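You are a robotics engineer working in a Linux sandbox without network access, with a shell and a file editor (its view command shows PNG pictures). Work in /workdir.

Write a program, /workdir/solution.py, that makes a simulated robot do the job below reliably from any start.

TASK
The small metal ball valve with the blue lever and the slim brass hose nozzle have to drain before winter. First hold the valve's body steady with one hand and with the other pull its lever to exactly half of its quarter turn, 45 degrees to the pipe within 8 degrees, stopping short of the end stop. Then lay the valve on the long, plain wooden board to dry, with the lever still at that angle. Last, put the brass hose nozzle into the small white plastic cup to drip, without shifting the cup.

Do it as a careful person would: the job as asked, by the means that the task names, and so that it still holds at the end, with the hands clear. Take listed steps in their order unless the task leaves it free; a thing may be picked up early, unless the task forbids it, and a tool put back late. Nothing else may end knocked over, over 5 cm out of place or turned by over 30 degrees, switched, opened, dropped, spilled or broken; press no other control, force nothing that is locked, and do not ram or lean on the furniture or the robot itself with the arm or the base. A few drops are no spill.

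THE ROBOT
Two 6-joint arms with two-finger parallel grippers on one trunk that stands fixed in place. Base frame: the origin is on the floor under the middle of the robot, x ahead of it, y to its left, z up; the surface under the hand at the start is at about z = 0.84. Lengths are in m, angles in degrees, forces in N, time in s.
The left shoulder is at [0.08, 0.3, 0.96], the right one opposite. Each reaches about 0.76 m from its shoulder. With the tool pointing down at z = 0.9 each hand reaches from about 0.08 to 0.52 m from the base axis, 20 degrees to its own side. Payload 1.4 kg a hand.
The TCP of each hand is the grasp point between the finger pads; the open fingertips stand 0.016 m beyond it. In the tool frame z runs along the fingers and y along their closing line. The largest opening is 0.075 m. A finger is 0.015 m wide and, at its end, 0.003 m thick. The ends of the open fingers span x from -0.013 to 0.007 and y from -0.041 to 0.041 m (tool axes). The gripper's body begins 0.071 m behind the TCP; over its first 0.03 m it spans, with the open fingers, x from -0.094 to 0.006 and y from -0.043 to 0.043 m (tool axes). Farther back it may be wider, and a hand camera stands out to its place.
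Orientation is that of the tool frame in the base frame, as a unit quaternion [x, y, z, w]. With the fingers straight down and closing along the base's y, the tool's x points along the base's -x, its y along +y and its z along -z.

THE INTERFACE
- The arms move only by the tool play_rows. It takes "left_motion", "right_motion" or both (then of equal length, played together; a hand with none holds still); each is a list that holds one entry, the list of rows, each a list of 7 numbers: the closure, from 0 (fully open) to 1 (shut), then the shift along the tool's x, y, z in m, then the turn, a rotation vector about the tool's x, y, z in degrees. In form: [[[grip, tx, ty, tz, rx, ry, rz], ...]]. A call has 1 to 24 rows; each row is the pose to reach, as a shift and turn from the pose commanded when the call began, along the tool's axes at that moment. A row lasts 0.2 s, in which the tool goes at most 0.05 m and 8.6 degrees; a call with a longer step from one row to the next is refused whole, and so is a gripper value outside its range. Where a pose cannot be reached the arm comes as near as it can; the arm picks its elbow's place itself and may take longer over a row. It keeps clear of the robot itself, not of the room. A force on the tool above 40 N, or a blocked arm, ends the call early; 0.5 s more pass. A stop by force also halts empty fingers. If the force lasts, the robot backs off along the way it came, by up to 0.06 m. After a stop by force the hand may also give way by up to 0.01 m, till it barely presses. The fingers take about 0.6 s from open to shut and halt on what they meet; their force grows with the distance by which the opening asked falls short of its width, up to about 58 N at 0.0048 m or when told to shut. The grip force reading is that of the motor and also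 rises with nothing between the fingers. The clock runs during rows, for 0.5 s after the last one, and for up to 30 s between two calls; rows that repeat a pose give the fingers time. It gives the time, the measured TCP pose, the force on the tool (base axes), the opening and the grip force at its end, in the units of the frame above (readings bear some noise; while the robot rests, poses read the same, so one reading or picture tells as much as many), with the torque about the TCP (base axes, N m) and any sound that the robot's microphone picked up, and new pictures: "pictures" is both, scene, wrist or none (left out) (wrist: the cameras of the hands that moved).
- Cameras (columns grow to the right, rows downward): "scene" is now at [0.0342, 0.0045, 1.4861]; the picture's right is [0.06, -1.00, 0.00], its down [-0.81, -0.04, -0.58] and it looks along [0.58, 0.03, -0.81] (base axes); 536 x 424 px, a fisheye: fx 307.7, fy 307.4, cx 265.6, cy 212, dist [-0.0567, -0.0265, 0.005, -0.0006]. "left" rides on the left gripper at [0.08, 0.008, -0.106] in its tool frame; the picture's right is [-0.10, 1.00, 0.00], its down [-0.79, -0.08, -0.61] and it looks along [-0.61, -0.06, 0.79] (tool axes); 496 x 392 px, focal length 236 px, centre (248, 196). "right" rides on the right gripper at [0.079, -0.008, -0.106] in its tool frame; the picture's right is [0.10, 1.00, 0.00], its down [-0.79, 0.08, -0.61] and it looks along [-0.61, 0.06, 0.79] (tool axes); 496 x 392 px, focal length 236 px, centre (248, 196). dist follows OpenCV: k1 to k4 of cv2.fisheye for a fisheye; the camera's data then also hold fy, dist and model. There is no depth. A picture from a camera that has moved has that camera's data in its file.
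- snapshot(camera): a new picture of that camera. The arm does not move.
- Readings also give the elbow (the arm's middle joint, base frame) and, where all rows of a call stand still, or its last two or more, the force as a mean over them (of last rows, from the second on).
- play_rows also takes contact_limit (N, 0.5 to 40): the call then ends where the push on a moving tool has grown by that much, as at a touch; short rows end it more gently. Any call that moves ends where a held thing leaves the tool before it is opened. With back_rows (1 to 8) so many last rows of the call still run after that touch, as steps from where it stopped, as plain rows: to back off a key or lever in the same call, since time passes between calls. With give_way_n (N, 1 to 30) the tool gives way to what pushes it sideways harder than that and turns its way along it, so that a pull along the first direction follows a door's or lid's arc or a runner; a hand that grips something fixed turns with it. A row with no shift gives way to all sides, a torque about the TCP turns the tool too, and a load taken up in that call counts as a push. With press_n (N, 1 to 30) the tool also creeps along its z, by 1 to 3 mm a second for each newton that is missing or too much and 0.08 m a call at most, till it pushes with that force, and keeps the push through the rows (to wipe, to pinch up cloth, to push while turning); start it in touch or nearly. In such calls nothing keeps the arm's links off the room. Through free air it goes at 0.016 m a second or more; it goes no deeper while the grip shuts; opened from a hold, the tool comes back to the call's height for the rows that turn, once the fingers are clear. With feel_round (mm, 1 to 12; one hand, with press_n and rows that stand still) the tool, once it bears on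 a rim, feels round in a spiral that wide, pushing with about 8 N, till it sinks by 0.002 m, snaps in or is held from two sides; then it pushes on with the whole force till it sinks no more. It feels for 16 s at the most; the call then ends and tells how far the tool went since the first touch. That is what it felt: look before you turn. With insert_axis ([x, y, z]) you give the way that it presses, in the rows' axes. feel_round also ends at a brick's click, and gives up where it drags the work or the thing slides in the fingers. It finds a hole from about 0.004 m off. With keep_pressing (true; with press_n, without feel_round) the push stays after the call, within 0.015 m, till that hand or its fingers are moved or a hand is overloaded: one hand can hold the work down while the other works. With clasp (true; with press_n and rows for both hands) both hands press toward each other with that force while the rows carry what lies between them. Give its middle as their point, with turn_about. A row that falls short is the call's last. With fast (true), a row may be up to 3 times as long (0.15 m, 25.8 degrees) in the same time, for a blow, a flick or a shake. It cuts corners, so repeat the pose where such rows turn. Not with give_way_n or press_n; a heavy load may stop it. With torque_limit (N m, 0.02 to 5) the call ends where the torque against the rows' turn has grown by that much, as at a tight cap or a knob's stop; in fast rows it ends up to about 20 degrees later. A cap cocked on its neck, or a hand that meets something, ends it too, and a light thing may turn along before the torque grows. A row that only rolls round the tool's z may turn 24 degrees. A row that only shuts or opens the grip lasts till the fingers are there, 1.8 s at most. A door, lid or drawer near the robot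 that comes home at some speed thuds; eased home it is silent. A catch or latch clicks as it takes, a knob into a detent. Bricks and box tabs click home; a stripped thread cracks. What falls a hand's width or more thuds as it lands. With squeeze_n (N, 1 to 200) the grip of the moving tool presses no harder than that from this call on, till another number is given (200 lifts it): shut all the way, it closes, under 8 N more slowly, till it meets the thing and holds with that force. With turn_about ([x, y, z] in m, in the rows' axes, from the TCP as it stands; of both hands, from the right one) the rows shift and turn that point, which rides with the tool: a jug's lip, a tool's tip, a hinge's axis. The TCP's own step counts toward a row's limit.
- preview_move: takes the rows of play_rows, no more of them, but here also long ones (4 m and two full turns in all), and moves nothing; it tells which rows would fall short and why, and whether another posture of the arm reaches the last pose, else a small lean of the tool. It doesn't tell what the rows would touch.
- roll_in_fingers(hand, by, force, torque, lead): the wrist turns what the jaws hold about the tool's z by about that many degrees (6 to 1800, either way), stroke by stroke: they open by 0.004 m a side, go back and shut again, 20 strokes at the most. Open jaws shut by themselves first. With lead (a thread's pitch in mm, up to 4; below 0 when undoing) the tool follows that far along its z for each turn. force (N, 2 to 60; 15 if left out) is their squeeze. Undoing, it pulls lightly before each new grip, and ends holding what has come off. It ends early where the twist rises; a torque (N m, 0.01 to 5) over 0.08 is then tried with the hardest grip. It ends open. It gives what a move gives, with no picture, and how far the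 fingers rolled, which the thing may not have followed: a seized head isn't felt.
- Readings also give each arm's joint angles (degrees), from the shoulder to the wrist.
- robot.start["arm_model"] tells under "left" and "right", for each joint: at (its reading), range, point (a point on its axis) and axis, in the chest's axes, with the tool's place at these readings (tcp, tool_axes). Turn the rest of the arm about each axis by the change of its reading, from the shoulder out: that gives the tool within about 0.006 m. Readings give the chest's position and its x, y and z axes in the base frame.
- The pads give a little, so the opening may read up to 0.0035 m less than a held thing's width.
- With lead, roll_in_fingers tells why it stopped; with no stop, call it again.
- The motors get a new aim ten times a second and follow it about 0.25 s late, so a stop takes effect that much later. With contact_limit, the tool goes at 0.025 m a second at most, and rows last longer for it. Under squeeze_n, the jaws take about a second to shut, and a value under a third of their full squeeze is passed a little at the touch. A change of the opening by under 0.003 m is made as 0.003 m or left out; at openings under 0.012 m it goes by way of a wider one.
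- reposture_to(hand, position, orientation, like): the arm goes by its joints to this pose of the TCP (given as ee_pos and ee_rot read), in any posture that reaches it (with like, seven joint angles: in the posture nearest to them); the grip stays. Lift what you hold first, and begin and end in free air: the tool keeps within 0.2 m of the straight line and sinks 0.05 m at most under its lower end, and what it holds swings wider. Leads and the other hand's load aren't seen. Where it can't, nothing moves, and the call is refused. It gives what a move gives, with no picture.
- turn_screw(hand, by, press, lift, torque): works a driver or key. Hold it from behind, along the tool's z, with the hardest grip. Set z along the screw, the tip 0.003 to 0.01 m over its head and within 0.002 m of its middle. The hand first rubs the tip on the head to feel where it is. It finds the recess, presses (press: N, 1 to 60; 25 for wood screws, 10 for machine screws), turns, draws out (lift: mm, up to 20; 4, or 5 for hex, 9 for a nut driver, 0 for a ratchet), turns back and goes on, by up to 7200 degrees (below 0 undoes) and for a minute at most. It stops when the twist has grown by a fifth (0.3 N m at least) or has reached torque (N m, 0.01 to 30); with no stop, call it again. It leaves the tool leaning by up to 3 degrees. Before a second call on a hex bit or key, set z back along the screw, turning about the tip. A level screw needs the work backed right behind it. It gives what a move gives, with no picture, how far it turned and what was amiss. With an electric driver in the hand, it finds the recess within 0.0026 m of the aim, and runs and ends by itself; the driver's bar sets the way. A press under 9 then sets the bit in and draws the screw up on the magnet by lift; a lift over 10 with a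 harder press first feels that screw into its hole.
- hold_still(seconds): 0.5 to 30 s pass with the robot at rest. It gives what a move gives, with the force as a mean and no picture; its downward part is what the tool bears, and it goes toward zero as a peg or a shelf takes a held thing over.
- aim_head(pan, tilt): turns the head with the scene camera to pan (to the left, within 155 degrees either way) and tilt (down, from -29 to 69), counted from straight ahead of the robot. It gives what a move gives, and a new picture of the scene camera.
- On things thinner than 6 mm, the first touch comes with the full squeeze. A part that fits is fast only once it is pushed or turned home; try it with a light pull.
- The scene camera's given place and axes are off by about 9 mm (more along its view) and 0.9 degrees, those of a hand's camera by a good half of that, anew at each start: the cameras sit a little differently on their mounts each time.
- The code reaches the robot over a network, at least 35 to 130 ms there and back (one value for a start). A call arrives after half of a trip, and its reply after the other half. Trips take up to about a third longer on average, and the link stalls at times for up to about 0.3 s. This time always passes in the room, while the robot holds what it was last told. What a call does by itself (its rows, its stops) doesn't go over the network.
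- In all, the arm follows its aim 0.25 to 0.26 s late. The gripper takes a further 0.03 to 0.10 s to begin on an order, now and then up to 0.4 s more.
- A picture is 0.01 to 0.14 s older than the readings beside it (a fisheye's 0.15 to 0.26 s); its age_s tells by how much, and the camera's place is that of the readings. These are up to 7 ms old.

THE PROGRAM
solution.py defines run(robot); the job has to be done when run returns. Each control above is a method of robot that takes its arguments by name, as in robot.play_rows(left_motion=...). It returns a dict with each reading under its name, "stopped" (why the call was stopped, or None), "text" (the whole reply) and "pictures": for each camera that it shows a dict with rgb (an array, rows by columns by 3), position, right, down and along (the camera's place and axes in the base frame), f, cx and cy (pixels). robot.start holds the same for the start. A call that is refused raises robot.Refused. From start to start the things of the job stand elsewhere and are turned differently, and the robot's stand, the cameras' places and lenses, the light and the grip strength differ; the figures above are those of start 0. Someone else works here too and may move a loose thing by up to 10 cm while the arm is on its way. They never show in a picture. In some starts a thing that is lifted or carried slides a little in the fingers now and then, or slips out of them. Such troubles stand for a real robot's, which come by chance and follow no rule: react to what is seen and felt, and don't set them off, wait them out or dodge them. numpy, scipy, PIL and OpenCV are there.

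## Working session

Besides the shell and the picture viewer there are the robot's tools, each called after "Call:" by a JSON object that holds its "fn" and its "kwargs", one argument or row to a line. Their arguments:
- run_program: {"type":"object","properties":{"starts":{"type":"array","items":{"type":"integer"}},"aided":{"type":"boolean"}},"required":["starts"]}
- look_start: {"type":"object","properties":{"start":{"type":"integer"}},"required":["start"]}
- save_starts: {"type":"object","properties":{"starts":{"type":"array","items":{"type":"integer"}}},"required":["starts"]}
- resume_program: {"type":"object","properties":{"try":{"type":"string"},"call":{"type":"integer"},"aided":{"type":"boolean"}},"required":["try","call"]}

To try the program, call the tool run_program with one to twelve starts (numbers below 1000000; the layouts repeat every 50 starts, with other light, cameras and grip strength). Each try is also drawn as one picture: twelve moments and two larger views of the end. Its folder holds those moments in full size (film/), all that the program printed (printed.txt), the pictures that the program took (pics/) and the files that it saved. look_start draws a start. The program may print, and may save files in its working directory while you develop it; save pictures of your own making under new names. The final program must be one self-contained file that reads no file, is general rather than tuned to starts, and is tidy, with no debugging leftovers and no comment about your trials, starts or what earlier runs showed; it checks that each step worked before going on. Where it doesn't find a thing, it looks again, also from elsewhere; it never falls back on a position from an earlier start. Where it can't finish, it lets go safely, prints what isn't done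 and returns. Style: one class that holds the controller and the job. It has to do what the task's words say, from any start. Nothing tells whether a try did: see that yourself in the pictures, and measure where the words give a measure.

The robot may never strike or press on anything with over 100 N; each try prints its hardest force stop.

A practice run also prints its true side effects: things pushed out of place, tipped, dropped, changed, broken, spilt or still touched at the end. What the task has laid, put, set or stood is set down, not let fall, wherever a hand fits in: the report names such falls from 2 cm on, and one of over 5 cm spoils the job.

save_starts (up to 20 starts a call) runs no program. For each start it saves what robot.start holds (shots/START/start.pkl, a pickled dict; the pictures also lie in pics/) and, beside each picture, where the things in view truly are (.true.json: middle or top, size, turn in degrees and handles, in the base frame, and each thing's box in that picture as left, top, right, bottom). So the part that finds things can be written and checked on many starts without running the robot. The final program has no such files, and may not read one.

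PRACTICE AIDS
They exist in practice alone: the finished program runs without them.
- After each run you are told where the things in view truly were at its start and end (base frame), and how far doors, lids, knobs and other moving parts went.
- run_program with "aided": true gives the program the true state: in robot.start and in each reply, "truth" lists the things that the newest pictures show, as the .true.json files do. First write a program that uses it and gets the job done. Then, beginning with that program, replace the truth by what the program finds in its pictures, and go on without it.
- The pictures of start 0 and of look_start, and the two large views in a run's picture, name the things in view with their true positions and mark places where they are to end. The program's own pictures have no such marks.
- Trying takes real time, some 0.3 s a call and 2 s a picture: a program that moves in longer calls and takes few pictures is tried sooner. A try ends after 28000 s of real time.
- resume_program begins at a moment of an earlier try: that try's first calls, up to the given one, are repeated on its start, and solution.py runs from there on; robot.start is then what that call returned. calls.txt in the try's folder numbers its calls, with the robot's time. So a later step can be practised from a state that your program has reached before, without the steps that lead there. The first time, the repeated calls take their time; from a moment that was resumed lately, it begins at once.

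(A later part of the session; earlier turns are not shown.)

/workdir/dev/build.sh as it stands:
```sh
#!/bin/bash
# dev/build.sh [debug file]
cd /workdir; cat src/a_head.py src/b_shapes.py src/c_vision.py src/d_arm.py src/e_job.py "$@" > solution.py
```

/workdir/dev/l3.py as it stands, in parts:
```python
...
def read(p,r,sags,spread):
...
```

```bash
cd /workdir && cat src/a_head.py src/b_shapes.py src/d_arm.py
```

```text
"""Half-close a ball valve, lay it on the board, and stand the hose nozzle in the cup.

Poses are 4 x 4 matrices in metres and angles are degrees; shapes are drawn in millimetres.
Things are found by fitting the outlines of their shapes to the pictures: the head camera
tells roughly where they stand, and the hand cameras guide the last centimetres.
"""
from contextlib import suppress
from functools import lru_cache
from itertools import product
from types import SimpleNamespace

import cv2
import numpy as np
from numpy.linalg import inv, norm
from scipy import ndimage
from scipy.linalg import null_space
from scipy.spatial import ConvexHull
from scipy.spatial.transform import Rotation

TABLE = 0.84
BOARD_TOP = TABLE + 0.02
SIDE = {"left": 1.0, "right": -1.0}


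# ---------------------------------------------------------------- poses

def frame(place=(0, 0, 0), axes=np.eye(3)):
    """Pose from a place and axes; either may be a stack."""
    place, axes = np.asarray(place, float), np.asarray(axes, float)
    pose = np.zeros(np.broadcast_shapes(place.shape[:-1], axes.shape[:-2]) + (4, 4))
    pose[..., :3, :3], pose[..., :3, 3], pose[..., 3, 3] = axes, place, 1
    return pose


def shift(x=0.0, y=0.0, z=0.0):
    return frame(np.stack(np.broadcast_arrays(x, y, z), -1))


def turn(axis, angle):
    vectors = np.asarray(angle, float)[..., None] * np.eye(3)["xyz".index(axis)]
    axes = Rotation.from_rotvec(vectors.reshape(-1, 3), degrees=True).as_matrix()
    return frame(axes=axes.reshape(np.shape(angle) + (3, 3)))


def tool(heading, tilt):
    """Hand with its fingers down, then raised by tilt toward the heading."""
    return turn("z", heading) @ turn("y", 180 - np.asarray(tilt))


def apply(pose, points):
    moved = np.atleast_2d(points) @ np.swapaxes(pose[..., :3, :3], -1, -2) + pose[..., None, :3, 3]
    return moved[..., 0, :] if np.ndim(points) == 1 else moved


def rotation_vector(pose):
    return Rotation.from_matrix(pose[:3, :3]).as_rotvec(degrees=True)


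def from_vectors(place, rotation):
    return frame(place, Rotation.from_rotvec(rotation, degrees=True).as_matrix())


def bearing(vector):
    return np.degrees(np.arctan2(vector[..., 1], vector[..., 0]))


def steepened(hand, most):
    """The hand, turned about its grasp point until its tilt is no more than this."""
    return hand @ turn("y", (np.degrees(np.arctan2(-hand[..., 2, 0], -hand[..., 2, 2])) - most).clip(0))


def wrap(angle):
    return (angle + 180) % 360 - 180


def grid(*ranges):
    """All combinations of the values, as one flat array for each range."""
    return [g.ravel() for g in np.meshgrid(*ranges, indexing="ij")]


# ---------------------------------------------------------------- shapes

ROUND = ("cup", "nozzle")


def lathe(*profile, sides=24):
    """Corners of a turned part from (height, radius) pairs."""
    angles = np.arange(sides) * 2 * np.pi / sides
    return np.array([[r * np.cos(a), r * np.sin(a), z] for z, r in profile for a in angles])


def block(xs, ys, zs):
    return np.array(list(product(xs, ys, zs)), float)


def convex_parts(name, lever):
    """Convex parts of a thing, its foot at the origin. The first part bears its colour."""
    if name == "board":
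        return [block((-110, 110), (-50, 50), (0, 20))]
    if name == "nozzle":
        return [lathe((15, 10.1), (56, 11.6), (70, 10.9), (85, 4.3)), lathe((0, 14.2), (16, 14.2))]
    if name == "cup":
        return [lathe((0, 35), (60, 36)), lathe((60, 38.7), (66, 38.7)), lathe((65.9, 32), (66.1, 32))]
    arc = np.radians(np.arange(-90, 91, 15))
    edge = [(14.3, -8), (14.3, 8), *zip(34 + 8 * np.cos(arc), 8 * np.sin(arc))]
    sleeve = np.array([[x, y, z] for x, y in edge for z in (49.2, 51.6)])
    pipe = [lathe((17.5, 15.3), (42.5, 15.3), sides=6), lathe((-17.5, 15.3), (-42.5, 15.3), sides=6),
            lathe((-17.5, 12.5), (-7, 17), (7, 17), (17.5, 12.5)), lathe((-42.6, 7.8), (42.6, 7.8), sides=16)]
    return [apply(turn("z", -lever), sleeve), *(part[:, ::-1] + [0, 0, 17] for part in pipe),
            lathe((30, 6.8), (43.5, 6.8), sides=16), lathe((45.5, 5.5), (51.3, 5.5), sides=12)]


@lru_cache(maxsize=None)
def shape(name, lever=0):
    """Points along all edges of a thing, with what is needed to tell which of them show."""
    parts, rows, planes = convex_parts(name, lever), [], []
    for number, corners in enumerate(parts):
        hull = ConvexHull(corners)
        normals = hull.equations[:, :3]
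        planes.append(np.unique(hull.equations.round(5), axis=0) * [1, 1, 1, 0.001])
        for face, side in product(range(len(normals)), range(3)):
            other = hull.neighbors[face, side]
            if other > face and normals[face] @ normals[other] < 0.9995:
                a, b = corners[np.delete(hull.simplices[face], side)]
                length = norm(b - a)
                count = max(1, round(length / (6 if name == "board" else 2.5)))
                rows += [[*(a + (k + 0.5) / count * (b - a)) / 1000, *(b - a) / length,
                          *normals[face], *normals[other], length / count, number] for k in range(count)]
    rows, corners = np.array(rows), np.vstack(parts) / 1000
    coloured = rows[rows[:, 13] == 0, :3]
    core = (coloured[::len(coloured) // 16] + coloured.mean(0)) / 2
    if name == "board":
        core = block(np.linspace(-95, 95, 9), (-36, -12, 12, 36), (20,)) / 1000
    tinted = rows[:, 13] == (2 if name == "cup" else 0)  # of the cup it is the mouth that stands out
    return dict(name=name, points=rows[:, :3], along=rows[:, 3:6], normals=(rows[:, 6:9], rows[:, 9:12]),
                length=rows[:, 12], tinted=tinted, planes=planes, core=core,
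                corners=corners, middle=(corners.min(0) + corners.max(0)) / 2,
                size=norm(corners.max(0) - corners.min(0)))


def rolled(angle):
    """The valve, rolled about its pipe."""
    return shift(z=0.017) @ turn("x", angle) @ shift(z=-0.017)


def fallen(name, lever):
    """The ways in which a thing lies after a fall."""
    if name == "valve":
        return list(rolled([-107, 103, 70] if lever > 10 else [-105, 105]))
    return [shift(-0.042, 0, 0.016) @ turn("y", 98)] if name == "nozzle" else []

# ---------------------------------------------------------------- arm and hand

LIMITS = np.array([[-140, 140], [-88, 118], [2, 175], [-88, 88], [-88, 88], [-118, 118]])
UPPER_ARM, FOREARM, WRIST, CRANK = 0.264, 0.2522, 0.074, 13.75
FLANGE = np.array([0.044, 0, 0.1663])
FINGERTIPS = np.array([[0.0049, -0.0396, 0.016], [0.0049, 0.0396, 0.016]])
WIDEST = 0.075


def shoulder(hand):
    return np.array([0.06, 0.3 * SIDE[hand], 0.96])


def joints_for(hand, poses):
    """Joint angles for tool poses, and the reach that is left over."""
    x, z = poses[..., :3, 0], poses[..., :3, 2]
    wrist = apply(poses, -FLANGE) - shoulder(hand)
    azimuth = np.radians(bearing(wrist))
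    out = np.stack([np.cos(azimuth), np.sin(azimuth), 0 * azimuth], -1)
    swing = np.arcsin((z * np.cross([0, 0, 1], out)).sum(-1).clip(-1, 1))
    pitch = np.arctan2((z * out).sum(-1), z[..., 2]) % (2 * np.pi)
    ahead = norm(wrist[..., :2], axis=-1) - 0.02 - WRIST * np.sin(pitch)
    above = wrist[..., 2] - WRIST * np.cos(pitch)
    span = np.hypot(ahead, above)
    bend = np.arccos(((span ** 2 - UPPER_ARM ** 2 - FOREARM ** 2) / (2 * UPPER_ARM * FOREARM)).clip(-1, 1))
    lift = np.arctan2(ahead, above) - np.arctan2(FOREARM * np.sin(bend), UPPER_ARM + FOREARM * np.cos(bend))
    elbow = bend + np.radians(CRANK)
    unrolled = out * np.cos(pitch)[..., None] - np.sin(pitch)[..., None] * [0, 0, 1]
    roll = np.arctan2((x * np.cross(z, unrolled)).sum(-1), (x * unrolled).sum(-1))
    angles = np.stack([azimuth, lift, elbow, pitch - lift - elbow, swing, roll], -1)
    return np.degrees(angles), UPPER_ARM + FOREARM - span


def poses_for(hand, angles):
    azimuth, lift, elbow, nod, swing, roll = angles.T
    return (frame(shoulder(hand)) @ turn("z", azimuth) @ shift(x=0.02) @ turn("y", lift) @ shift(z=UPPER_ARM)
            @ turn("y", elbow - CRANK) @ shift(z=FOREARM) @ turn("y", nod + CRANK) @ shift(z=WRIST)
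            @ turn("x", -swing) @ turn("z", roll) @ frame(FLANGE))


def eased(hand, pose):
    """A pose near this one at which the arm is neither stretched nor at the end of a joint."""
    inward = (shoulder(hand) - apply(pose, -FLANGE)) * [1, 1, 0]
    pose = frame(inward / norm(inward) * 1.2 * max(0, 0.008 - joints_for(hand, pose)[1])) @ pose
    angles = joints_for(hand, pose[None])[0].clip(LIMITS[:, 0] + 7, LIMITS[:, 1] - 7)
    return poses_for(hand, angles)[0]


def hand_parts(opening):
    """Points all over the hand (tool frame): both fingers, the body, the wrist and the camera."""
    finger = np.array([[x, 500 * opening + y, 16 - back]
                       for back in np.linspace(0, 87, 7) for y in (0, 3 + 0.22 * back)
                       for x in np.linspace(-10 - 0.95 * back, 7, 2 + int(back / 20))])
    body = block(np.linspace(-94, 6, 6), np.linspace(-52, 52, 6), (-75, -105))
    wrist = lathe(*((z, 38) for z in range(-250, -120, 30)), sides=10) - [44, 0, 0]
    camera = np.vstack([block((70, 85, 100), (-22, 0, 22), (-128, -97)), block((25, 48), (-10, 10), (-112,))])
    return [part / 1000 for part in (finger, finger * [1, -1, 1], body, wrist, camera)]


def standoff(grasp, back):
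    """The hand drawn back from a grasp, and a little up."""
    return shift(z=0.3 * back) @ grasp @ shift(z=-back)


def distance_to(name, pose, points):
    """Distance of points from a box or cylinder around a thing."""
    model = shape(name)
    half = model["corners"].max(0) - model["middle"]
    x, y, z = np.moveaxis(abs(apply(inv(pose), points) - model["middle"]), -1, 0)
    sides = [np.hypot(x, y) - half[0]] if name in ROUND else [x - half[0], y - half[1]]
    beyond = np.stack([*sides, z - half[2]])
    return norm(beyond.clip(0), axis=0) + beyond.max(0).clip(None, 0)


def strain(room):
    """Cost that is 0 with a full margin (room 1) and grows steeply as the margin runs out."""
    return (1 - room).clip(0) ** 2 + 10 * (0.15 - room).clip(0)


def camera_offset(picture, camera):
    """How far a hand's camera sits from its given place, judged by the dark tips of the open fingers.

    None where they do not stand out against a bright ground.
    """
    across = []
    for u, v in project(picture, apply(inv(camera), FINGERTIPS)).round().astype(int):
        patch = picture["lab"][v - 22:v + 45, u - 40:u + 41, 0]
        ground = np.median(patch[:10])
        patch = cv2.resize(patch, None, fx=4, fy=4, interpolation=cv2.INTER_CUBIC)
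        dark, _ = ndimage.label(patch < ground / 2 + 7.5)
        rows, columns = np.nonzero(dark == np.bincount(dark[-8:].ravel(), minlength=2)[1:].argmax() + 1)
        if ground < 55 or not len(rows) or rows.min() < 8:
            return None
        apex = columns[rows < rows.min() + 8].mean() + 0.5
        right, down = apex / 4 + u - 40 - picture["cx"], rows.min() / 4 + v - 22 - picture["cy"]
        ray = camera[:3, :3] @ [right, down, picture["f"]]
        across.append(np.eye(3) - np.outer(ray, ray) / (ray @ ray))
    place = np.linalg.solve(sum(across), sum(a @ tip for a, tip in zip(across, FINGERTIPS)))
    offset = place - camera[:3, 3]
    return offset if norm(offset) < 0.02 and norm(across[0] @ (FINGERTIPS[0] - place)) < 0.0015 else None
```

```bash
cd /workdir && cat src/c_vision.py; cat runs/044_start179/log.txt | cut -c1-220 | head -120
```

```text
# ---------------------------------------------------------------- pictures

# How far a fit may stray from its guess: along and about the base's x, y and z.
FLAT = (0.01, 0.01, 0.003, 1, 1, 10)
LOOSE = (0.015, 0.015, 0.015, 4, 4, 8)
NEAR = (0.008, 0.008, 0.008, 1.5, 1.5, 3)
TIGHT = (0.003, 0.003, 0.003, 3, 3, 3)


def camera_pose(picture):
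    axes = np.column_stack([picture["right"], picture["down"], picture["along"]])
    return frame(picture["position"], Rotation.from_matrix(axes).as_matrix())


def prepare(picture):
    """Adds the camera's pose and, for each thing, how well each pixel has its colour."""
    rgb, pose = picture["rgb"].astype(np.float32) / 255, camera_pose(picture)
    lab = cv2.cvtColor(rgb, cv2.COLOR_RGB2Lab)
    red, green, blue = cv2.split(cv2.GaussianBlur(rgb, (0, 0), 0.7))
    warmth, redness = (red - blue) / (red + blue + 0.04), (red - green) / (red + green + 0.04)
    warmth -= np.percentile(warmth[red > 0.25], 25).clip(-0.08, 0.08)
    table = block(np.linspace(0.4, 0.7, 20), np.linspace(-0.3, 0.15, 30), [TABLE])
    table = project(picture, apply(inv(pose), table))
    wood = sample(redness, table)[sample(warmth, table) > 0.04]
    redness -= np.median(wood) if len(wood) else 0
    pattern = norm(cv2.morphologyEx(cv2.blur(lab, (3, 3)), cv2.MORPH_GRADIENT, np.ones((5, 5))), axis=-1)
    board = np.minimum.reduce([(redness / 0.015 - 0.6).clip(0.52), 3.5 - redness / 0.04,
                               warmth / 0.04 - 1, 3 - pattern / 6])
    colours = dict(valve=(-warmth - 0.03) / 0.08, nozzle=(warmth - 0.4) / 0.25,
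                   cup=np.minimum(2.2 - abs(warmth - 0.03) / 0.06, red / 0.15 - 1),
                   board=cv2.morphologyEx(board, cv2.MORPH_OPEN, np.ones((5, 5))))
    colours = {name: match.clip(0, 1) for name, match in colours.items()}
    tints = dict(valve=(0, 0, -1), nozzle=(-0.25, 0.25, 1))  # how they differ from what is around them, in Lab
    brass = colours["nozzle"]
    if "dist" not in picture:  # a hand camera often sees the lever edge-on, and glare all over the nozzle
        colours["valve"] = colours["valve"].clip(0.7)
        colours["nozzle"] = ndimage.maximum_filter(cv2.blur(brass, (3, 3)), 21).clip(0, 0.78)
        tints = dict(valve=tints["valve"], cup=(-1, 0, 0))
    return dict(picture, pose=pose, lab=lab, slopes={}, free=np.ones_like(red),
                tints=tints, colour=colours, brass=brass)


def only_changes(picture, earlier):
    """The picture, with the colours of the valve and the nozzle only near what has changed since."""
    now, then = (np.log(cv2.GaussianBlur(np.float32(p["rgb"]), (0, 0), 1) + 20) for p in (picture, earlier))
    here, there = (project(p, apply(inv(camera_pose(p)), [0.55, 0, TABLE])) for p in (picture, earlier))
    then = ndimage.shift(then, [*(here - there)[::-1], 0], order=1, mode="nearest")
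    then += np.median((now - then)[then.min(-1) > 4.4], axis=0)
    around = np.ones((5, 5))
    change = norm(now - now.clip(cv2.erode(then, around), cv2.dilate(then, around)), axis=-1)
    share = cv2.blur(np.float32(change > 0.15), (15, 15))
    near = ndimage.maximum_filter((share / 0.25 - 1).clip(0, 1), 21)
    return dict(picture, colour=dict(valve=near, nozzle=near * picture["colour"]["nozzle"]))


def discounted(picture, name, places):
    """The picture, with a thing's colour made weaker around places where it was sought in vain."""
    colour = picture["colour"][name]
    for place in places:
        middle = project(picture, apply(inv(picture["pose"]), place)).round().astype(int).tolist()
        colour = colour * cv2.circle(np.ones_like(colour), middle, 18, 0.5, -1)
    return dict(picture, colour={name: colour})


def project(picture, points):
    """Pixels of points that are given in the camera's frame."""
    flat = points[..., :2] / np.maximum(points[..., 2:], 1e-3)
    if "dist" in picture:
        radius = np.maximum(norm(flat, axis=-1, keepdims=True), 1e-9)
        angle = np.arctan(radius)
        flat = flat * angle * np.polyval([*picture["dist"][::-1], 1], angle ** 2) / radius
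    return flat * [picture["f"], picture.get("fy", picture["f"])] + [picture["cx"] - 0.5, picture["cy"] - 0.5]


def sample(image, pixels):
    table = pixels.reshape(-1, pixels.shape[-2], 2).astype(np.float32)
    return cv2.remap(image, table, None, cv2.INTER_LINEAR).reshape(pixels.shape[:-1] + image.shape[2:])


def outline(picture, model, pose):
    """Edge points that show at this pose (camera frame): place, pixel, outward normal, tinted, weight."""
    eye = inv(pose)[:3, 3]
    first, second = (((eye - model["points"]) * normal).sum(1) > 0 for normal in model["normals"])
    crease = (model["normals"][0] * model["normals"][1]).sum(1) < 0.7
    tinted = model["tinted"] & (model["name"] in picture["tints"])
    shown = np.flatnonzero((first != second) | (crease & first & ~tinted))
    for planes in model["planes"]:
        points = model["points"][shown]
        height = points @ planes[:, :3].T + planes[:, 3] + 0.0003
        rate = (eye - points) @ planes[:, :3].T + 1e-12
        enters = np.where(rate < 0, -height / rate, 0).max(1)
        leaves = np.where(rate >= 0, -height / rate, 1).min(1)
        shown = shown[enters >= leaves]
    points, tinted = model["points"][shown], tinted[shown]
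    pixels, ahead, outside = (project(picture, apply(pose, points + 0.001 * step))
                              for step in (0, model["along"][shown], sum(model["normals"])[shown]))
    length = norm(ahead - pixels, axis=1) + 1e-9
    normals = (ahead - pixels)[:, ::-1] * [1, -1] / length[:, None]
    normals *= np.where(((outside - pixels) * normals).sum(1) < 0, -1, 1)[:, None]
    return points, pixels, normals, tinted, length * model["length"][shown] * np.where(tinted, 2.5, 1)


def edge_evidence(picture, model, pixels, normals, tinted, blur=0.7):
    """Strength of the picture's edges across the normals, and how surely (0 to 1) they run that way."""
    if blur not in picture["slopes"]:
        smooth = cv2.GaussianBlur(picture["lab"], (0, 0), blur)
        picture["slopes"][blur] = [cv2.Sobel(smooth, -1, k, 1 - k, scale=(blur + 0.7) / 11.2) for k in (1, 0)]
    gx, gy = (sample(slope, pixels) for slope in picture["slopes"][blur])
    nx, ny = np.float32(normals[:, :1]), np.float32(normals[:, 1:])
    tint = np.float32(picture["tints"].get(model["name"], (0, 0, 0)))
    stress = np.float32((0.2, 2.25, 2.25) if model["name"] == "nozzle" else (1, 1, 1))  # hue tells brass best
    across, along = (np.where(tinted, -g @ tint, np.sqrt(g ** 2 @ stress))
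                     for g in (gx * nx + gy * ny, gx * ny - gy * nx))
    across = np.maximum(across, 0) * sample(picture["free"], pixels)
    return across, across ** 2 / (across ** 2 + 4 * along ** 2 + 9)


def match(picture, model, pose, moves=np.zeros((1, 3)), blur=0.7):
    """How well (0 to 1) the picture shows the thing at this pose (camera frame) after each move."""
    points, _, normals, tinted, weight = outline(picture, model, pose)
    if len(moves) > 1:
        every = slice(None, None, len(points) // 60 + 1)
        points, normals, tinted, weight = points[every], normals[every], tinted[every], weight[every]
    pixels = project(picture, apply(pose, points) + moves[:, None])
    seen = np.maximum(sample(picture["free"], pixels) @ weight, 0.6 * weight.sum())
    edges = edge_evidence(picture, model, pixels, normals, tinted, blur)[1] @ weight / seen
    if model["name"] == "nozzle":  # no brass should stick out of its outline
        edges *= (1 - 2 * sample(picture["brass"], pixels + (4 + 2 * blur) * normals) @ weight / seen).clip(0.1)
    core = project(picture, apply(pose, model["core"]) + moves[:, None])
    free = sample(picture["free"], core)
    colour = ((sample(picture["colour"][model["name"]], core) * free).sum(1) + 1) / (free.sum(1) + 2)
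    return edges * np.minimum(1, 0.1 + colour)


def refine(picture, model, pose, prior, spread, reaches):
    """Draws a pose (camera frame) onto the picture's edges, within a spread (base axes) about the prior."""
    axes = np.kron(np.eye(2), (picture["pose"] @ prior)[:3, :3])
    stiffness = axes.T @ np.diag(np.r_[spread[:3], np.radians(spread[3:])] ** -2) @ axes
    stiffness[5, 5] += 1e5 * (model["name"] in ROUND)
    middle = model["middle"]
    for reach in reaches:
        points, pixels, normals, tinted, weight = outline(picture, model, pose)
        steps = np.linspace(-2 * reach, 2 * reach, 25)
        strength, sure = edge_evidence(picture, model, pixels + steps[:, None, None] * normals, normals, tinted)
        peak = (strength[1:-1] >= strength[:-2]) & (strength[1:-1] > strength[2:])
        appeal = np.sqrt(strength) * sure * np.exp(-0.5 * (steps / reach) ** 2)[:, None]
        best, each = (appeal[1:-1] * peak).argmax(0) + 1, np.arange(len(points))
        low, top, high = (strength[best + k, each] for k in (-1, 0, 1))
        between = np.clip(0.5 * (low - high) / np.minimum(low - 2 * top + high, -1e-6), -0.5, 0.5)
        miss = steps[best] + (steps[1] - steps[0]) * between
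        weight = weight * sure[best, each] * peak[best - 1, each] / 12
        nudges = [*np.eye(3), *(np.cross(axis, points - middle) for axis in np.eye(3))]
        slope = np.stack([((project(picture, apply(pose, points + 1e-4 * nudge)) - pixels) * normals).sum(1)
                          for nudge in nudges], 1) * 1e4
        drift = inv(prior) @ pose
        drift = np.r_[apply(drift, middle) - middle, np.radians(rotation_vector(drift))]
        change = np.zeros(6)
        for _ in range(5):
            trust = weight / ((reach / 2) ** 2 + (miss - slope @ change) ** 2)
            change = np.linalg.solve(slope.T @ (slope * trust[:, None]) + stiffness,
                                     slope.T @ (trust * miss) - stiffness @ drift)
        pose = pose @ from_vectors(middle + change[:3], np.degrees(change[3:])) @ frame(-middle)
    return pose


def search(picture, model, poses, reach, spread, keep=6, normal=(0, 0, 1)):
    """Best match and pose (base frame) of a thing within reach of any of the poses, across a normal."""
    view = inv(picture["pose"])
    pixel = norm(apply(view @ poses[0], model["middle"])) / picture["f"]
    step = max(1.5 * pixel, model["size"] / 30)
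    blur = round(max(0.7, 0.6 * step / pixel), 1)
    span = np.arange(-int(reach / step), int(reach / step) + 1) * step
    moves = np.column_stack(grid(span, span)) @ null_space([normal]).T
    found = []
    for pose in poses:
        scores = match(picture, model, view @ pose, moves @ view[:3, :3].T, blur).reshape(len(span), -1)
        peaks = np.flatnonzero(scores == ndimage.maximum_filter(scores, 5))
        found += [(scores.flat[k], frame(moves[k]) @ pose) for k in peaks]
    reaches = np.geomspace(2.5 * blur, 1.2, 6)
    fits = [refine(picture, model, view @ pose, view @ pose, spread, reaches)
            for _, pose in sorted(found, key=lambda pair: -pair[0])[:keep]]
    score, pose = max(((match(picture, model, fit)[0], fit) for fit in fits), key=lambda pair: pair[0])
    return score, picture["pose"] @ pose


def search_table(picture, model, rests, support):
    """Best match and pose of a thing anywhere on the table, resting in one of the given ways."""
    x, y = grid(np.arange(0.35, 0.85, 0.08), np.arange(-0.4, 0.41, 0.08))
    cells = shift(x, y, support(model["name"], x, y))
    colour = ndimage.maximum_filter(cv2.blur(picture["colour"][model["name"]], (3, 3)), 45)
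    likely = sample(colour, project(picture, apply(inv(picture["pose"]) @ cells, model["middle"]))) > 0.5
    poses = [cell @ rest for cell in cells[likely] for rest in rests]
    spread = FLAT if "dist" in picture else LOOSE
    return search(picture, model, poses, 0.044, spread, keep=14) if poses else (0.0, np.eye(4))


def fit_lever(picture, pose):
    """Best match, lever angle and pose (camera frame) of a valve that is about at this pose."""
    angle = 45
    for span, step in ((51, 6), (6, 2), (2, 1)):
        angles = range(angle - span, angle + span + 1, step)
        fits = [refine(picture, shape("valve", each), pose, pose, TIGHT, (3, 2, 1.2)) for each in angles]
        scores = [match(picture, shape("valve", each), fit)[0] for each, fit in zip(angles, fits)]
        angle, pose = angles[np.argmax(scores)], fits[np.argmax(scores)]
    return max(scores), angle, pose
   TRUE ball valve ([0.508, -0.209, 0.862], 156.0, 0)
   TRUE ball valve lever 0.0
   TRUE oak shelf board ([0.441, 0.054, 0.85], 97.0, 0)
   TRUE hose nozzle ([0.554, -0.031, 0.882], 58.0, 0)
   TRUE mixing cup ([0.57, 0.136, 0.873], 41.0, 0)
travel l [400 220 1010|160 10 180] miss [0, 2, -7] clear 146 #1 F [4, 0, 0]
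travel l [400 170 1010|155 12 -180] miss [-2, 1, 4] clear 157 #3 F [-1, 2, 0]
travel l [330 360 1030|180 10 180] miss [4, -3, -1] clear 171 #5 F [3, 1, 3]
travel r [400 -220 1010|-160 10 -180] miss [1, -1, -6] clear 147 #6 F [5, 1, 1]
travel r [400 -170 1010|-155 12 180] miss [-2, -1, 5] clear 157 #8 F [-5, -1, -3]
travel r [330 -360 1030|180 10 180] miss [4, 2, 0] clear 172 #10 F [2, 0, 2]
mount [-6.6  2.1 -1.5] [-4.7 -1.9  8.2]
> drain_valve t=13 #10
  > survey board valve nozzle cup t=13 #10
    fit0 board 0.64 [436 46 839|98 0 0] d [6, -34, -1]
    fit1 valve 0.53 [506 -217 840|157 0 0] d [-4, 23, 0]
    fit2 nozzle 0.67 [548 -39 840|0 0 0] d [-42, 42, 0]
    fit3 cup 0.71 [563 128 840|0 0 0] d [-27, -32, 0]
  board[436 46 840|98 0 0] valve[506 -217 840|157 0 0] nozzle[548 -38 840|0 0 0] cup[563 128 840|0 0 0]
  > pick valve t=14 #12
    choose_grasp <valve right c3.00 o75 - [31 0 21|0 40 180]>
    travel r [427 -184 952|157 40 180] miss [-4, 1, 7] clear 68 #13 F [3, 0, 1]
    fit4 valve 0.64 [506 -209 838|158 -2 2] d [1, 9, -2]
    = find [506 -209 838|158 -2 2]
    head_error [-0.001, -0.009, 0.0] [507 -208 840|158 0 0]
    choose_grasp <valve right c3.00 o75 - [31 0 21|0 40 180]>
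    > take <valve right c3.00 o75 - [31 0 21|0 40 180]> [506 -209 838|158 -2 2] t=23 #14
      travel r [450 -184 914|159 38 -178] miss [-4, -2, -5] clear 21 #15 F [-4, -1, 0]
      fit5 valve 0.62 [507 -210 838|157 -1 2] d [1, -1, 0]
      head_error [-0.002, -0.007, 0.0] [508 -210 840|157 0 0]
      settle r [465 -191 880|159 39 -178] miss [-1, -1, -2] clear 18 #20 F [-3, -1, -1]
      fit6 valve 0.57 [508 -209 839|157 0 1] d [0, 1, 0]
      head_error [-0.002, -0.008, 0.0] [508 -209 840|157 0 0]
      settle r [479 -197 860|158 40 -178] miss [-2, 0, 2] clear 3 #22 F [-4, -1, 1]
      fit7 valve 0.50 [509 -209 839|158 0 1] d [1, 0, 0]
      head_error [-0.003, -0.008, 0.0] [509 -209 840|158 0 0]
      settle r [480 -197 860|159 40 -178] miss [1, 1, 0] clear 1 #24 F [-4, -2, 1]
         TRUE ball valve ([0.509, -0.207, 0.862], 157.0, 1)
      grip r 0.0259 8.9
         TRUE ball valve ([0.509, -0.207, 0.863], 157.0, 1)
      grip r 0.0257 49.8
         TRUE ball valve ([0.5, -0.209, 0.891], 157.0, 4)
      fit8 valve 0.37 [501 -210 869|159 -3 4] d [1, 1, 10]
      hold [32 0 20|-1 38 180] 0.0257
  = choose_spot [400 -180 840|-80 0 0]
  ~ STOP stopped in row 11 (right hand): the held thing left the tool; the commanded pose is now the measured one
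     TRUE ball valve ([0.414, -0.164, 0.856], 162.0, 105)
  ! drain_valve/travel: RuntimeError('the valve slipped')
> recover t=45 #29
  grip r 0.04 0.1
  travel r [330 -360 1030|180 10 180] miss [2, -1, 3] clear 175 #33 F [6, 0, 3]
> drain_valve t=52 #33
  > survey board valve nozzle cup t=52 #33
    fit9 board 0.64 [439 54 839|98 0 0] d [9, -26, -1]
    fit10 board 0.64 [439 54 839|98 0 0] d [0, 0, -1]
    fit11 valve 0.12 [504 -271 840|4 0 0] d [-6, -31, 0]
    fit12 valve 0.45 [405 -184 862|161 0 105] d [-19, -8, 0]
    fit13 nozzle 0.68 [551 -29 840|0 0 0] d [-119, 291, 0]
    fit14 cup 0.69 [565 136 840|0 0 0] d [-24, -23, 0]
    fit15 cup 0.70 [565 136 840|-30 0 0] d [-1, 0, 0]
    > inspect valve [487 -210 840|-179 0 0] t=53 #35
      travel r [408 -155 972|-46 -18 -178] miss [-4, 1, 4] clear 78 #37 F [0, 0, 1]
      fit16 valve 0.56 [410 -184 855|163 0 103] d [2, -8, -6]
      travel r [330 -360 1030|180 10 180] miss [1, -1, -5] clear 167 #40 F [3, 1, 0]
    = inspect True
  board[439 54 840|98 0 0] nozzle[551 -29 840|0 0 0] cup[565 137 840|-30 0 0] valve[410 -183 861|163 0 105]
  > pick valve t=80 #40
    choose_grasp <valve right c5.67 o52 - [31 11 20|-31 8 103]>
    travel r [363 -96 952|179 30 -148] miss [3, 1, 9] clear 72 #41 F [2, 2, 2]
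    fit17 valve 0.60 [407 -186 866|163 1 112] d [-3, -3, 1]
    = find [407 -186 866|163 1 112]
    head_error [0.0, -0.005, 0.0] [407 -187 861|163 0 105]
    choose_grasp <valve left c5.78 o52 - [31 11 20|-23 6 104]>
    travel r [330 -360 1030|180 10 180] miss [3, 0, -1] clear 171 #43 F [6, 0, 5]
    travel l [362 -109 960|175 21 -148] miss [2, 2, 5] clear 76 #44 F [3, -3, 2]
    fit18 valve 0.62 [410 -195 867|163 3 102] d [4, -8, 8]
    = find [410 -195 867|163 3 102]
    head_error [-0.003, 0.003, 0.0] [411 -194 861|163 0 105]
    choose_grasp <valve right c5.59 o52 - [31 11 20|-27 7 103]>
    travel l [330 360 1030|180 10 180] miss [4, -2, -4] clear 168 #46 F [5, 0, 3]
    travel r [373 -105 953|177 27 -150] miss [-4, 1, 4] clear 68 #47 F [2, 2, 0]
    fit19 valve 0.60 [407 -185 864|162 0 110] d [-4, 8, 1]
    = find [407 -185 864|162 0 110]
    head_error [0.0, -0.005, 0.0] [407 -186 861|162 0 105]
    choose_grasp <valve left c5.78 o52 - [31 11 20|-23 6 104]>
    travel r [330 -360 1030|180 10 180] miss [2, 0, 1] clear 173 #49 F [6, 0, 4]
    > take <valve left c5.78 o52 - [31 11 20|-23 6 104]> [407 -186 861|162 0 105] t=103 #49
      travel l [371 -128 922|175 21 -148] miss [-2, 4, 2] clear 34 #50 F [-4, 5, 0]
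      fit20 valve 0.60 [408 -194 868|163 3 101] d [1, -7, 8]
      head_error [-0.001, 0.002, 0.0] [408 -193 861|163 0 105]
      settle l [377 -151 894|174 24 -151] miss [-2, -1, 0] clear 0 #52 F [-4, 5, 0]
      fit21 valve 0.53 [404 -192 870|162 3 102] d [-4, 2, 2]
      head_error [0.003, -0.0, 0.0] [404 -191 861|162 0 105]
         TRUE ball valve ([0.416, -0.163, 0.856], 161.0, 111)
      settle l [381 -161 876|174 24 -150] miss [0, 0, 2] clear -12 #54 F [-8, 10, 0]
      fit22 valve 0.36 [405 -191 872|161 0 104] d [2, 1, 1]
      head_error [0.001, -0.001, 0.0] [406 -191 861|161 0 105]
         TRUE ball valve ([0.414, -0.164, 0.856], 161.0, 106)
      settle l [383 -160 878|173 21 -149] miss [0, -2, 1] clear -12 #56 F [-6, 5, 1]
         TRUE ball valve ([0.413, -0.168, 0.857], 159.0, 94)
      grip l 0.0265 8.3
         TRUE ball valve ([0.414, -0.168, 0.857], 162.0, 89)
      grip l 0.0254 49.1
         TRUE ball valve ([0.406, -0.159, 0.877], 162.0, 87)
      hold [31 10 23|-21 12 118] 0.0254
  = choose_spot [394 -267 841|60 0 24]
     TRUE ball valve ([0.41, -0.25, 0.909], 64.0, 32)
     TRUE ball valve ([0.408, -0.261, 0.912], 56.0, 27)
  travel l [409 -240 923|45 19 142] miss [1, 2, 11] clear 67 #61 F [-7, 12, -4]
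  hold [31 10 23|-21 12 118] 0.0254
     TRUE ball valve ([0.409, -0.264, 0.889], 56.0, 27)
  settle l [409 -240 908|45 19 142] miss [2, -1, 4] clear 45 #62 F [0, 2, 0]
  > set_down [394 -267 841|60 0 24] t=126 #62
    > lower [409 -240 878|45 19 142] t=126 #62
      . [410.0, -240.8, 898.4]
         TRUE ball valve ([0.408, -0.264, 0.876], 56.0, 27)
      . [409.9, -240.6, 888.1]
         TRUE ball valve ([0.408, -0.264, 0.866], 56.0, 27)
      . [411.8, -245.0, 887.4]
         TRUE ball valve ([0.41, -0.269, 0.866], 56.0, 25)
```

```bash
cd /workdir && grep -n -A40 "choose_rest" runs/044_start176/log.txt | cut -c1-200 | head -70; grep -n "TRUE oak" runs/044_start176/log.txt
```

```text
95:    = choose_rest [438 59 860|97 0 0]
96-       TRUE ball valve ([0.435, 0.053, 0.957], 93.0, 17)
97-    travel r [443 26 925|-85 54 -180] miss [1, -2, 20] clear 61 #62 F [2, 1, -1]
98-    fit18 valve 0.40 [443 58 921|97 1 -5] d [-1, 2, 9]
99-    hold [-34 -1 23|176 55 178] 0.0257
100-       TRUE ball valve ([0.433, 0.055, 0.917], 92.0, 15)
101-    settle r [443 25 910|-87 54 178] miss [-1, 1, -3] clear 22 #64 F [-2, 0, -1]
102-    > set_down [438 59 860|97 0 0] t=107 #64
103-      > lower [443 25 880|-87 54 178] t=107 #64
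104-        . [445.8, 27.8, 897.2]
105-           TRUE ball valve ([0.437, 0.057, 0.908], 92.0, 16)
106-        . [443.8, 26.4, 889.1]
107-           TRUE ball valve ([0.435, 0.056, 0.9], 92.0, 16)
108-        . [442.0, 24.2, 883.2]
109-           TRUE ball valve ([0.433, 0.054, 0.894], 92.0, 16)
110-        . [442.2, 24.4, 879.9]
111-           TRUE ball valve ([0.434, 0.054, 0.891], 92.0, 16)
112-        . [444.3, 25.9, 878.9]
113-           TRUE ball valve ([0.436, 0.055, 0.891], 92.0, 16)
114-        . [445.4, 26.9, 879.0]
115-           TRUE ball valve ([0.437, 0.056, 0.891], 93.0, 16)
116-        . [445.3, 27.0, 879.3]
117-      = lower True
118-         TRUE ball valve ([0.439, 0.066, 0.882], 89.0, 0)
119-      grip r 0.0308 0.1
120-      grip r 0.0497 0.2
121-    > survey board valve t=120 #74
122-      travel r [330 -360 1030|180 10 180] miss [4, -3, 4] clear 176 #75 F [6, 0, 4]
123-      fit19 board 0.57 [438 60 841|97 0 0] d [8, -20, 1]
124-      fit20 board 0.57 [438 60 841|97 0 0] d [0, 2, 1]
125-      fit21 valve 0.49 [485 51 841|89 0 0] d [-25, -29, 1]
126-    board[438 60 840|97 0 0] nozzle[563 36 840|0 0 0] cup[627 130 840|0 0 0] valve[485 51 840|89 0 0]
127-> drain_nozzle t=126 #77
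128-  > nozzle_in_cup t=126 #77
129-    > survey cup t=126 #77
130-      fit22 cup 0.69 [626 131 841|0 0 0] d [36, -29, 1]
131-      fit23 cup 0.70 [627 131 840|12 0 0] d [0, 1, 0]
132-    board[438 60 840|97 0 0] nozzle[563 36 840|0 0 0] cup[627 131 840|12 0 0] valve[485 51 840|89 0 0]
133-  = nozzle_in_cup False
134-  > survey nozzle cup t=131 #79
135-    fit24 nozzle 0.68 [565 36 840|0 0 0] d [-105, 116, 0]
3:   TRUE oak shelf board ([0.408, 0.076, 0.85], -83.0, 0)
```

```bash
cd /workdir && rm -rf dev/src_v8 && cp -r src dev/src_v8 && dev/build.sh && awk 'length>120' solution.py | wc -l && python3 -c "import ast;ast.parse(open('solution.py').read());print('ok')" && wc -l solution.py && grep -n "print\|open(\|truth" solution.py
```

```text
0
ok
1356 solution.py
1350:                print(f"Not done: {'; '.join(list(steps)[number:])} ({trouble}).")
1352:        print("Done.")
```

```bash
cd /workdir && sed -n 1,45p runs/044_start176/log.txt | cut -c1-200; sed -n 135,200p runs/044_start176/log.txt | cut -c1-200
```

```text
   TRUE ball valve ([0.586, -0.125, 0.862], 42.0, 0)
   TRUE ball valve lever 0.0
   TRUE oak shelf board ([0.408, 0.076, 0.85], -83.0, 0)
   TRUE hose nozzle ([0.531, 0.053, 0.882], -123.0, 0)
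   TRUE mixing cup ([0.591, 0.145, 0.873], -21.0, 0)
travel l [400 220 1010|160 10 180] miss [2, 3, -5] clear 148 #1 F [-1, 1, -3]
travel l [400 170 1010|155 12 -180] miss [-2, -3, 3] clear 155 #3 F [5, -1, 2]
travel l [330 360 1030|180 10 180] miss [0, 0, 0] clear 173 #5 F [0, -1, 0]
travel r [400 -220 1010|-160 10 -180] miss [-1, 0, -5] clear 147 #6 F [-5, 0, -5]
travel r [400 -170 1010|-155 12 180] miss [-2, -2, 4] clear 157 #8 F [-4, -3, -3]
travel r [330 -360 1030|180 10 180] miss [6, 1, -1] clear 172 #10 F [4, 0, 2]
mount [7.3 4.1 0.4] [ 9.9 -0.1 -9.8]
> drain_valve t=13 #10
  > survey board valve nozzle cup t=13 #10
    fit0 board 0.68 [435 58 842|97 0 0] d [4, -22, 2]
    fit1 valve 0.50 [624 -148 840|41 0 0] d [34, 12, 0]
    fit2 nozzle 0.69 [559 35 841|0 0 0] d [-111, 35, 1]
    fit3 cup 0.68 [623 129 841|0 0 0] d [33, -31, 1]
  board[434 58 840|97 0 0] valve[624 -148 840|41 0 0] nozzle[559 35 840|0 0 0] cup[623 129 840|0 0 0]
  > pick valve t=14 #12
    choose_grasp <valve right c0.00 o75 D [-31 0 21|-180 40 -180]>
    travel r [560 -204 952|-139 40 -180] miss [-8, 0, 3] clear 65 #13 F [-5, 0, 0]
    fit4 valve 0.46 [585 -125 833|44 1 0] d [-39, 23, -7]
    fit5 valve 0.46 [585 -126 833|44 1 0] d [-39, 23, -7]
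    = find [585 -125 833|44 1 0]
    head_error [0.0, 0.0, 0.0] [586 -125 840|44 0 0]
    choose_grasp <valve right c0.00 o75 D [-31 0 21|180 40 180]>
    > take <valve right c0.00 o75 D [-31 0 21|180 40 180]> [585 -125 833|44 1 0] t=23 #14
      travel r [541 -169 908|-135 39 -180] miss [3, 2, 5] clear 23 #15 F [5, 2, 2]
      fit6 valve 0.46 [588 -126 834|44 1 -2] d [3, 0, 1]
      head_error [-0.003, 0.0, 0.0] [588 -125 840|44 0 0]
      settle r [554 -158 875|-135 39 -178] miss [-1, 0, 1] clear 18 #17 F [0, -1, 3]
      fit7 valve 0.50 [589 -125 833|44 3 -1] d [1, 2, -1]
      head_error [-0.003, -0.002, 0.0] [589 -124 840|44 0 0]
      settle r [567 -145 856|-135 37 -178] miss [1, 0, -2] clear -4 #20 F [-6, -2, -1]
      fit8 valve 0.45 [589 -125 835|44 2 -1] d [0, -1, 2]
      head_error [-0.004, -0.001, 0.0] [589 -124 840|44 0 0]
      settle r [567 -146 857|-135 38 -179] miss [0, 0, 0] clear 0 #23 F [-4, -2, -2]
         TRUE ball valve ([0.586, -0.125, 0.862], 41.0, 0)
      grip r 0.0259 8.7
      grip r 0.0257 52.9
         TRUE ball valve ([0.576, -0.129, 0.886], 41.0, 4)
      fit9 valve 0.49 [572 -132 850|47 22 2] d [-1, 2, -3]
      hold [-33 -1 24|178 55 -180] 0.0257
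  > set_lever t=39 #27
    fit24 nozzle 0.68 [565 36 840|0 0 0] d [-105, 116, 0]
    fit25 cup 0.68 [627 130 841|0 0 0] d [37, -29, 1]
    fit26 cup 0.70 [627 131 840|42 0 0] d [0, 0, 0]
  board[438 60 840|97 0 0] nozzle[565 36 840|0 0 0] cup[627 131 840|42 0 0] valve[485 51 840|89 0 0]
  > pick nozzle t=133 #81
    choose_grasp <nozzle left c0.04 o75 D [0 0 63|130 50 180]>
    travel l [523 86 983|130 50 180] miss [-5, 2, -4] clear 68 #82 F [-6, 3, -2]
    fit27 nozzle 0.60 [534 48 850|0 -3 -3] d [-33, 14, 10]
    = find [534 48 850|0 -3 -3]
    head_error [0.029, -0.015, 0.0] [532 50 840|0 0 0]
    choose_grasp <nozzle left c0.04 o75 D [0 0 63|130 50 180]>
    > take <nozzle left c0.04 o75 D [0 0 63|130 50 180]> [534 48 850|0 -3 -3] t=137 #83
      travel l [505 82 957|129 54 179] miss [6, 0, -4] clear 33 #84 F [6, -1, 1]
      fit28 nozzle 0.58 [533 48 850|0 -3 -3] d [-1, -1, 0]
      head_error [0.031, -0.014, 0.0] [531 50 840|0 0 0]
      settle l [516 66 928|129 54 179] miss [0, -1, 0] clear 22 #87 F [0, 0, 2]
      fit29 nozzle 0.62 [533 51 849|0 -3 -2] d [0, 3, -1]
      head_error [0.03, -0.017, 0.0] [531 53 840|0 0 0]
      settle l [530 54 912|129 54 179] miss [2, -1, 2] clear 22 #91 F [5, -2, 1]
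      fit30 nozzle 0.60 [531 50 849|0 -3 -2] d [-2, -1, 0]
      head_error [0.03, -0.017, 0.0] [529 51 840|0 0 0]
      settle l [528 52 912|129 53 179] miss [0, 0, 0] clear 23 #95 F [-6, 2, -2]
         TRUE hose nozzle ([0.532, 0.054, 0.883], -123.0, 1)
      grip l 0.018 6.9
      grip l 0.0173 54.2
         TRUE hose nozzle ([0.527, 0.055, 0.915], -123.0, 3)
      fit31 nozzle 0.52 [526 51 882|-1 0 -2] d [0, 0, 0]
      hold [0 0 63|128 51 178] 0.0173
  > stand_nozzle t=154 #99
       TRUE hose nozzle ([0.516, 0.163, 0.986], -134.0, 23)
    travel l [522 159 1004|118 30 178] miss [1, -2, 7] clear 55 #100 F [9, -3, 4]
    fit32 cup 0.56 [598 141 850|42 0 -2] d [4, -6, 1]
    = find_cup [593 145 848|0 0 0]
    fit33 nozzle 0.52 [513 176 951|-8 13 16] d [0, -1, -1]
    hold [-1 1 63|128 52 177] 0.0173
       TRUE hose nozzle ([0.57, 0.184, 0.978], -135.0, 1)
    settle l [570 185 1009|115 54 176] miss [1, 1, -3] clear 37 #103 F [1, -1, -2]
    fit34 cup 0.64 [594 150 848|0 -1 1] d [0, 5, 0]
       TRUE hose nozzle ([0.586, 0.152, 0.983], -135.0, 1)
       TRUE hose nozzle ([0.592, 0.151, 0.977], -135.0, 1)
    settle l [591 150 1002|115 54 176] miss [1, 1, 3] clear 36 #106 F [-1, 0, 2]
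    > confirm_cup t=162 #106
      fit35 cup 0.65 [593 147 841|0 0 0] d [3, -13, 1]
      fit36 cup 0.67 [593 147 841|72 0 0] d [0, 0, 1]
       TRUE hose nozzle ([0.596, 0.148, 0.934], -135.0, 2)
       TRUE hose nozzle ([0.591, 0.149, 0.922], -135.0, 1)
       TRUE hose nozzle ([0.59, 0.149, 0.921], -135.0, 1)
       TRUE hose nozzle ([0.592, 0.149, 0.928], -135.0, 1)
    settle l [591 150 956|115 54 176] miss [1, 0, 0] clear -12 #111 F [-5, -1, -3]
    > lower [591 150 919|115 54 176] t=167 #111
      . [592.7, 148.7, 952.7]
         TRUE hose nozzle ([0.593, 0.149, 0.924], -135.0, 1)
      . [592.4, 149.7, 943.9]
         TRUE hose nozzle ([0.593, 0.149, 0.915], -135.0, 1)
      . [589.6, 149.6, 930.0]
         TRUE hose nozzle ([0.59, 0.149, 0.901], -135.0, 1)
      . [590.5, 150.0, 926.1]
         TRUE hose nozzle ([0.591, 0.149, 0.898], -135.0, 1)
      . [590.7, 149.9, 919.9]
         TRUE hose nozzle ([0.591, 0.149, 0.892], -135.0, 1)
      . [591.3, 149.5, 915.6]
         TRUE hose nozzle ([0.592, 0.149, 0.887], -135.0, 1)
      . [593.2, 149.1, 915.0]
         TRUE hose nozzle ([0.594, 0.148, 0.887], -135.0, 1)
      . [593.1, 148.9, 915.2]
    = lower True
```

```bash
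cd /workdir && for d in runs/04[1-4]_start*; do echo -n "$d: "; grep head_error $d/log.txt | sed 's/ *head_error //; s/\] \[.*/]/' | awk 'NR==1||NR==4{printf "%s ", $0} {last=$0} END{print " last", last}'; done
```

```text
runs/041_start113: [-0.022, 0.006, 0.0] [0.014, 0.025, 0.0]  last [-0.009, -0.002, 0.0]
runs/041_start125: [0.017, 0.014, 0.0] [0.016, 0.016, 0.0]  last [0.029, 0.005, 0.0]
runs/041_start148: [-0.005, -0.007, 0.0] [-0.003, -0.012, 0.0]  last [-0.014, -0.003, 0.0]
runs/041_start75: [0.01, -0.005, 0.0] [0.009, -0.002, 0.0]  last [-0.004, -0.001, 0.0]
runs/041_start94: [0.007, 0.001, 0.0] [0.002, 0.001, 0.0]  last [0.0, 0.008, 0.0]
runs/041_start98: [-0.004, 0.013, 0.0] [-0.001, 0.009, 0.0]  last [-0.005, 0.013, 0.0]
runs/042_start150: [0.003, -0.022, 0.0] [0.005, -0.019, 0.0]  last [0.002, -0.026, 0.0]
runs/042_start151: [0.005, -0.013, 0.0] [0.005, -0.014, 0.0]  last [-0.002, -0.012, 0.0]
runs/042_start152: [0.014, -0.015, 0.0] [0.016, -0.019, 0.0]  last [0.019, -0.011, 0.0]
runs/042_start153: [0.007, -0.003, 0.0] [0.006, -0.003, 0.0]  last [0.005, -0.011, 0.0]
runs/042_start154: [-0.01, -0.005, 0.0] [-0.007, -0.004, 0.0]  last [-0.017, 0.007, 0.0]
runs/042_start155: [0.013, -0.0, 0.0] [0.008, -0.005, 0.0]  last [0.005, -0.005, 0.0]
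runs/042_start156: [0.004, 0.022, 0.0] [0.006, 0.012, 0.0]  last [0.003, 0.011, 0.0]
runs/042_start157: [0.003, -0.002, 0.0] [0.011, -0.004, 0.0]  last [0.006, 0.004, 0.0]
runs/042_start158: [-0.002, 0.008, 0.0] [-0.006, 0.009, 0.0]  last [-0.001, 0.005, 0.0]
runs/042_start159: [-0.006, 0.01, 0.0] [-0.002, 0.013, 0.0]  last [-0.003, 0.022, 0.0]
runs/042_start163: [-0.014, 0.016, 0.0] [-0.014, 0.017, 0.0]  last [0.028, -0.005, 0.0]
runs/042_start175: [0.001, -0.017, 0.0] [0.001, -0.013, 0.0]  last [-0.003, -0.012, 0.0]
runs/043_start160: [-0.002, -0.009, 0.0] [0.001, -0.004, 0.0]  last [0.009, 0.008, 0.0]
runs/043_start161: [0.004, 0.001, 0.0] [-0.006, 0.004, 0.0]  last [-0.014, -0.004, 0.0]
runs/043_start162: [-0.009, 0.01, 0.0] [-0.007, 0.014, 0.0]  last [-0.01, 0.006, 0.0]
runs/043_start164: [0.011, 0.01, 0.0] [0.011, 0.01, 0.0]  last [0.008, 0.01, 0.0]
runs/043_start165: [-0.005, 0.004, 0.0] [-0.005, 0.007, 0.0]  last [-0.004, 0.002, 0.0]
runs/043_start166: [0.017, 0.01, 0.0] [0.004, 0.01, 0.0]  last [0.001, 0.009, 0.0]
runs/043_start167: [-0.015, 0.01, 0.0] [-0.017, 0.007, 0.0]  last [-0.013, 0.002, 0.0]
runs/043_start168: [-0.018, -0.002, 0.0] [-0.016, -0.001, 0.0]  last [-0.006, -0.006, 0.0]
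runs/043_start169: [0.004, -0.005, 0.0] [0.003, -0.003, 0.0]  last [-0.001, -0.007, 0.0]
runs/043_start170: [-0.002, 0.012, 0.0] [-0.002, 0.012, 0.0]  last [-0.004, 0.015, 0.0]
runs/043_start171: [0.0, 0.003, 0.0] [-0.002, 0.005, 0.0]  last [-0.005, -0.008, 0.0]
runs/043_start172: [-0.001, -0.004, 0.0] [-0.002, -0.008, 0.0]  last [-0.005, -0.006, 0.0]
runs/044_start173: [-0.015, -0.003, 0.0] [-0.009, -0.004, 0.0]  last [-0.007, 0.001, 0.0]
runs/044_start174: [-0.003, 0.007, 0.0] [-0.005, 0.002, 0.0]  last [-0.007, -0.008, 0.0]
runs/044_start176: [0.0, 0.0, 0.0] [-0.004, -0.001, 0.0]  last [0.03, -0.017, 0.0]
runs/044_start177: [-0.005, -0.01, 0.0] [-0.0, -0.009, 0.0]  last [-0.009, -0.008, 0.0]
runs/044_start178: [-0.011, 0.017, 0.0] [-0.008, 0.018, 0.0]  last [-0.008, 0.019, 0.0]
runs/044_start179: [-0.001, -0.009, 0.0] [-0.003, -0.008, 0.0]  last [0.002, -0.0, 0.0]
runs/044_start180: [0.0, -0.006, 0.0] [0.001, -0.008, 0.0]  last [-0.017, -0.008, 0.0]
runs/044_start181: [0.003, -0.002, 0.0] [0.006, 0.0, 0.0]  last [0.01, 0.007, 0.0]
runs/044_start201: [0.007, -0.001, 0.0] [0.01, 0.001, 0.0]  last [0.006, 0.006, 0.0]
runs/044_start216: [0.011, 0.022, 0.0] [-0.003, 0.024, 0.0]  last [0.013, -0.002, 0.0]
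```

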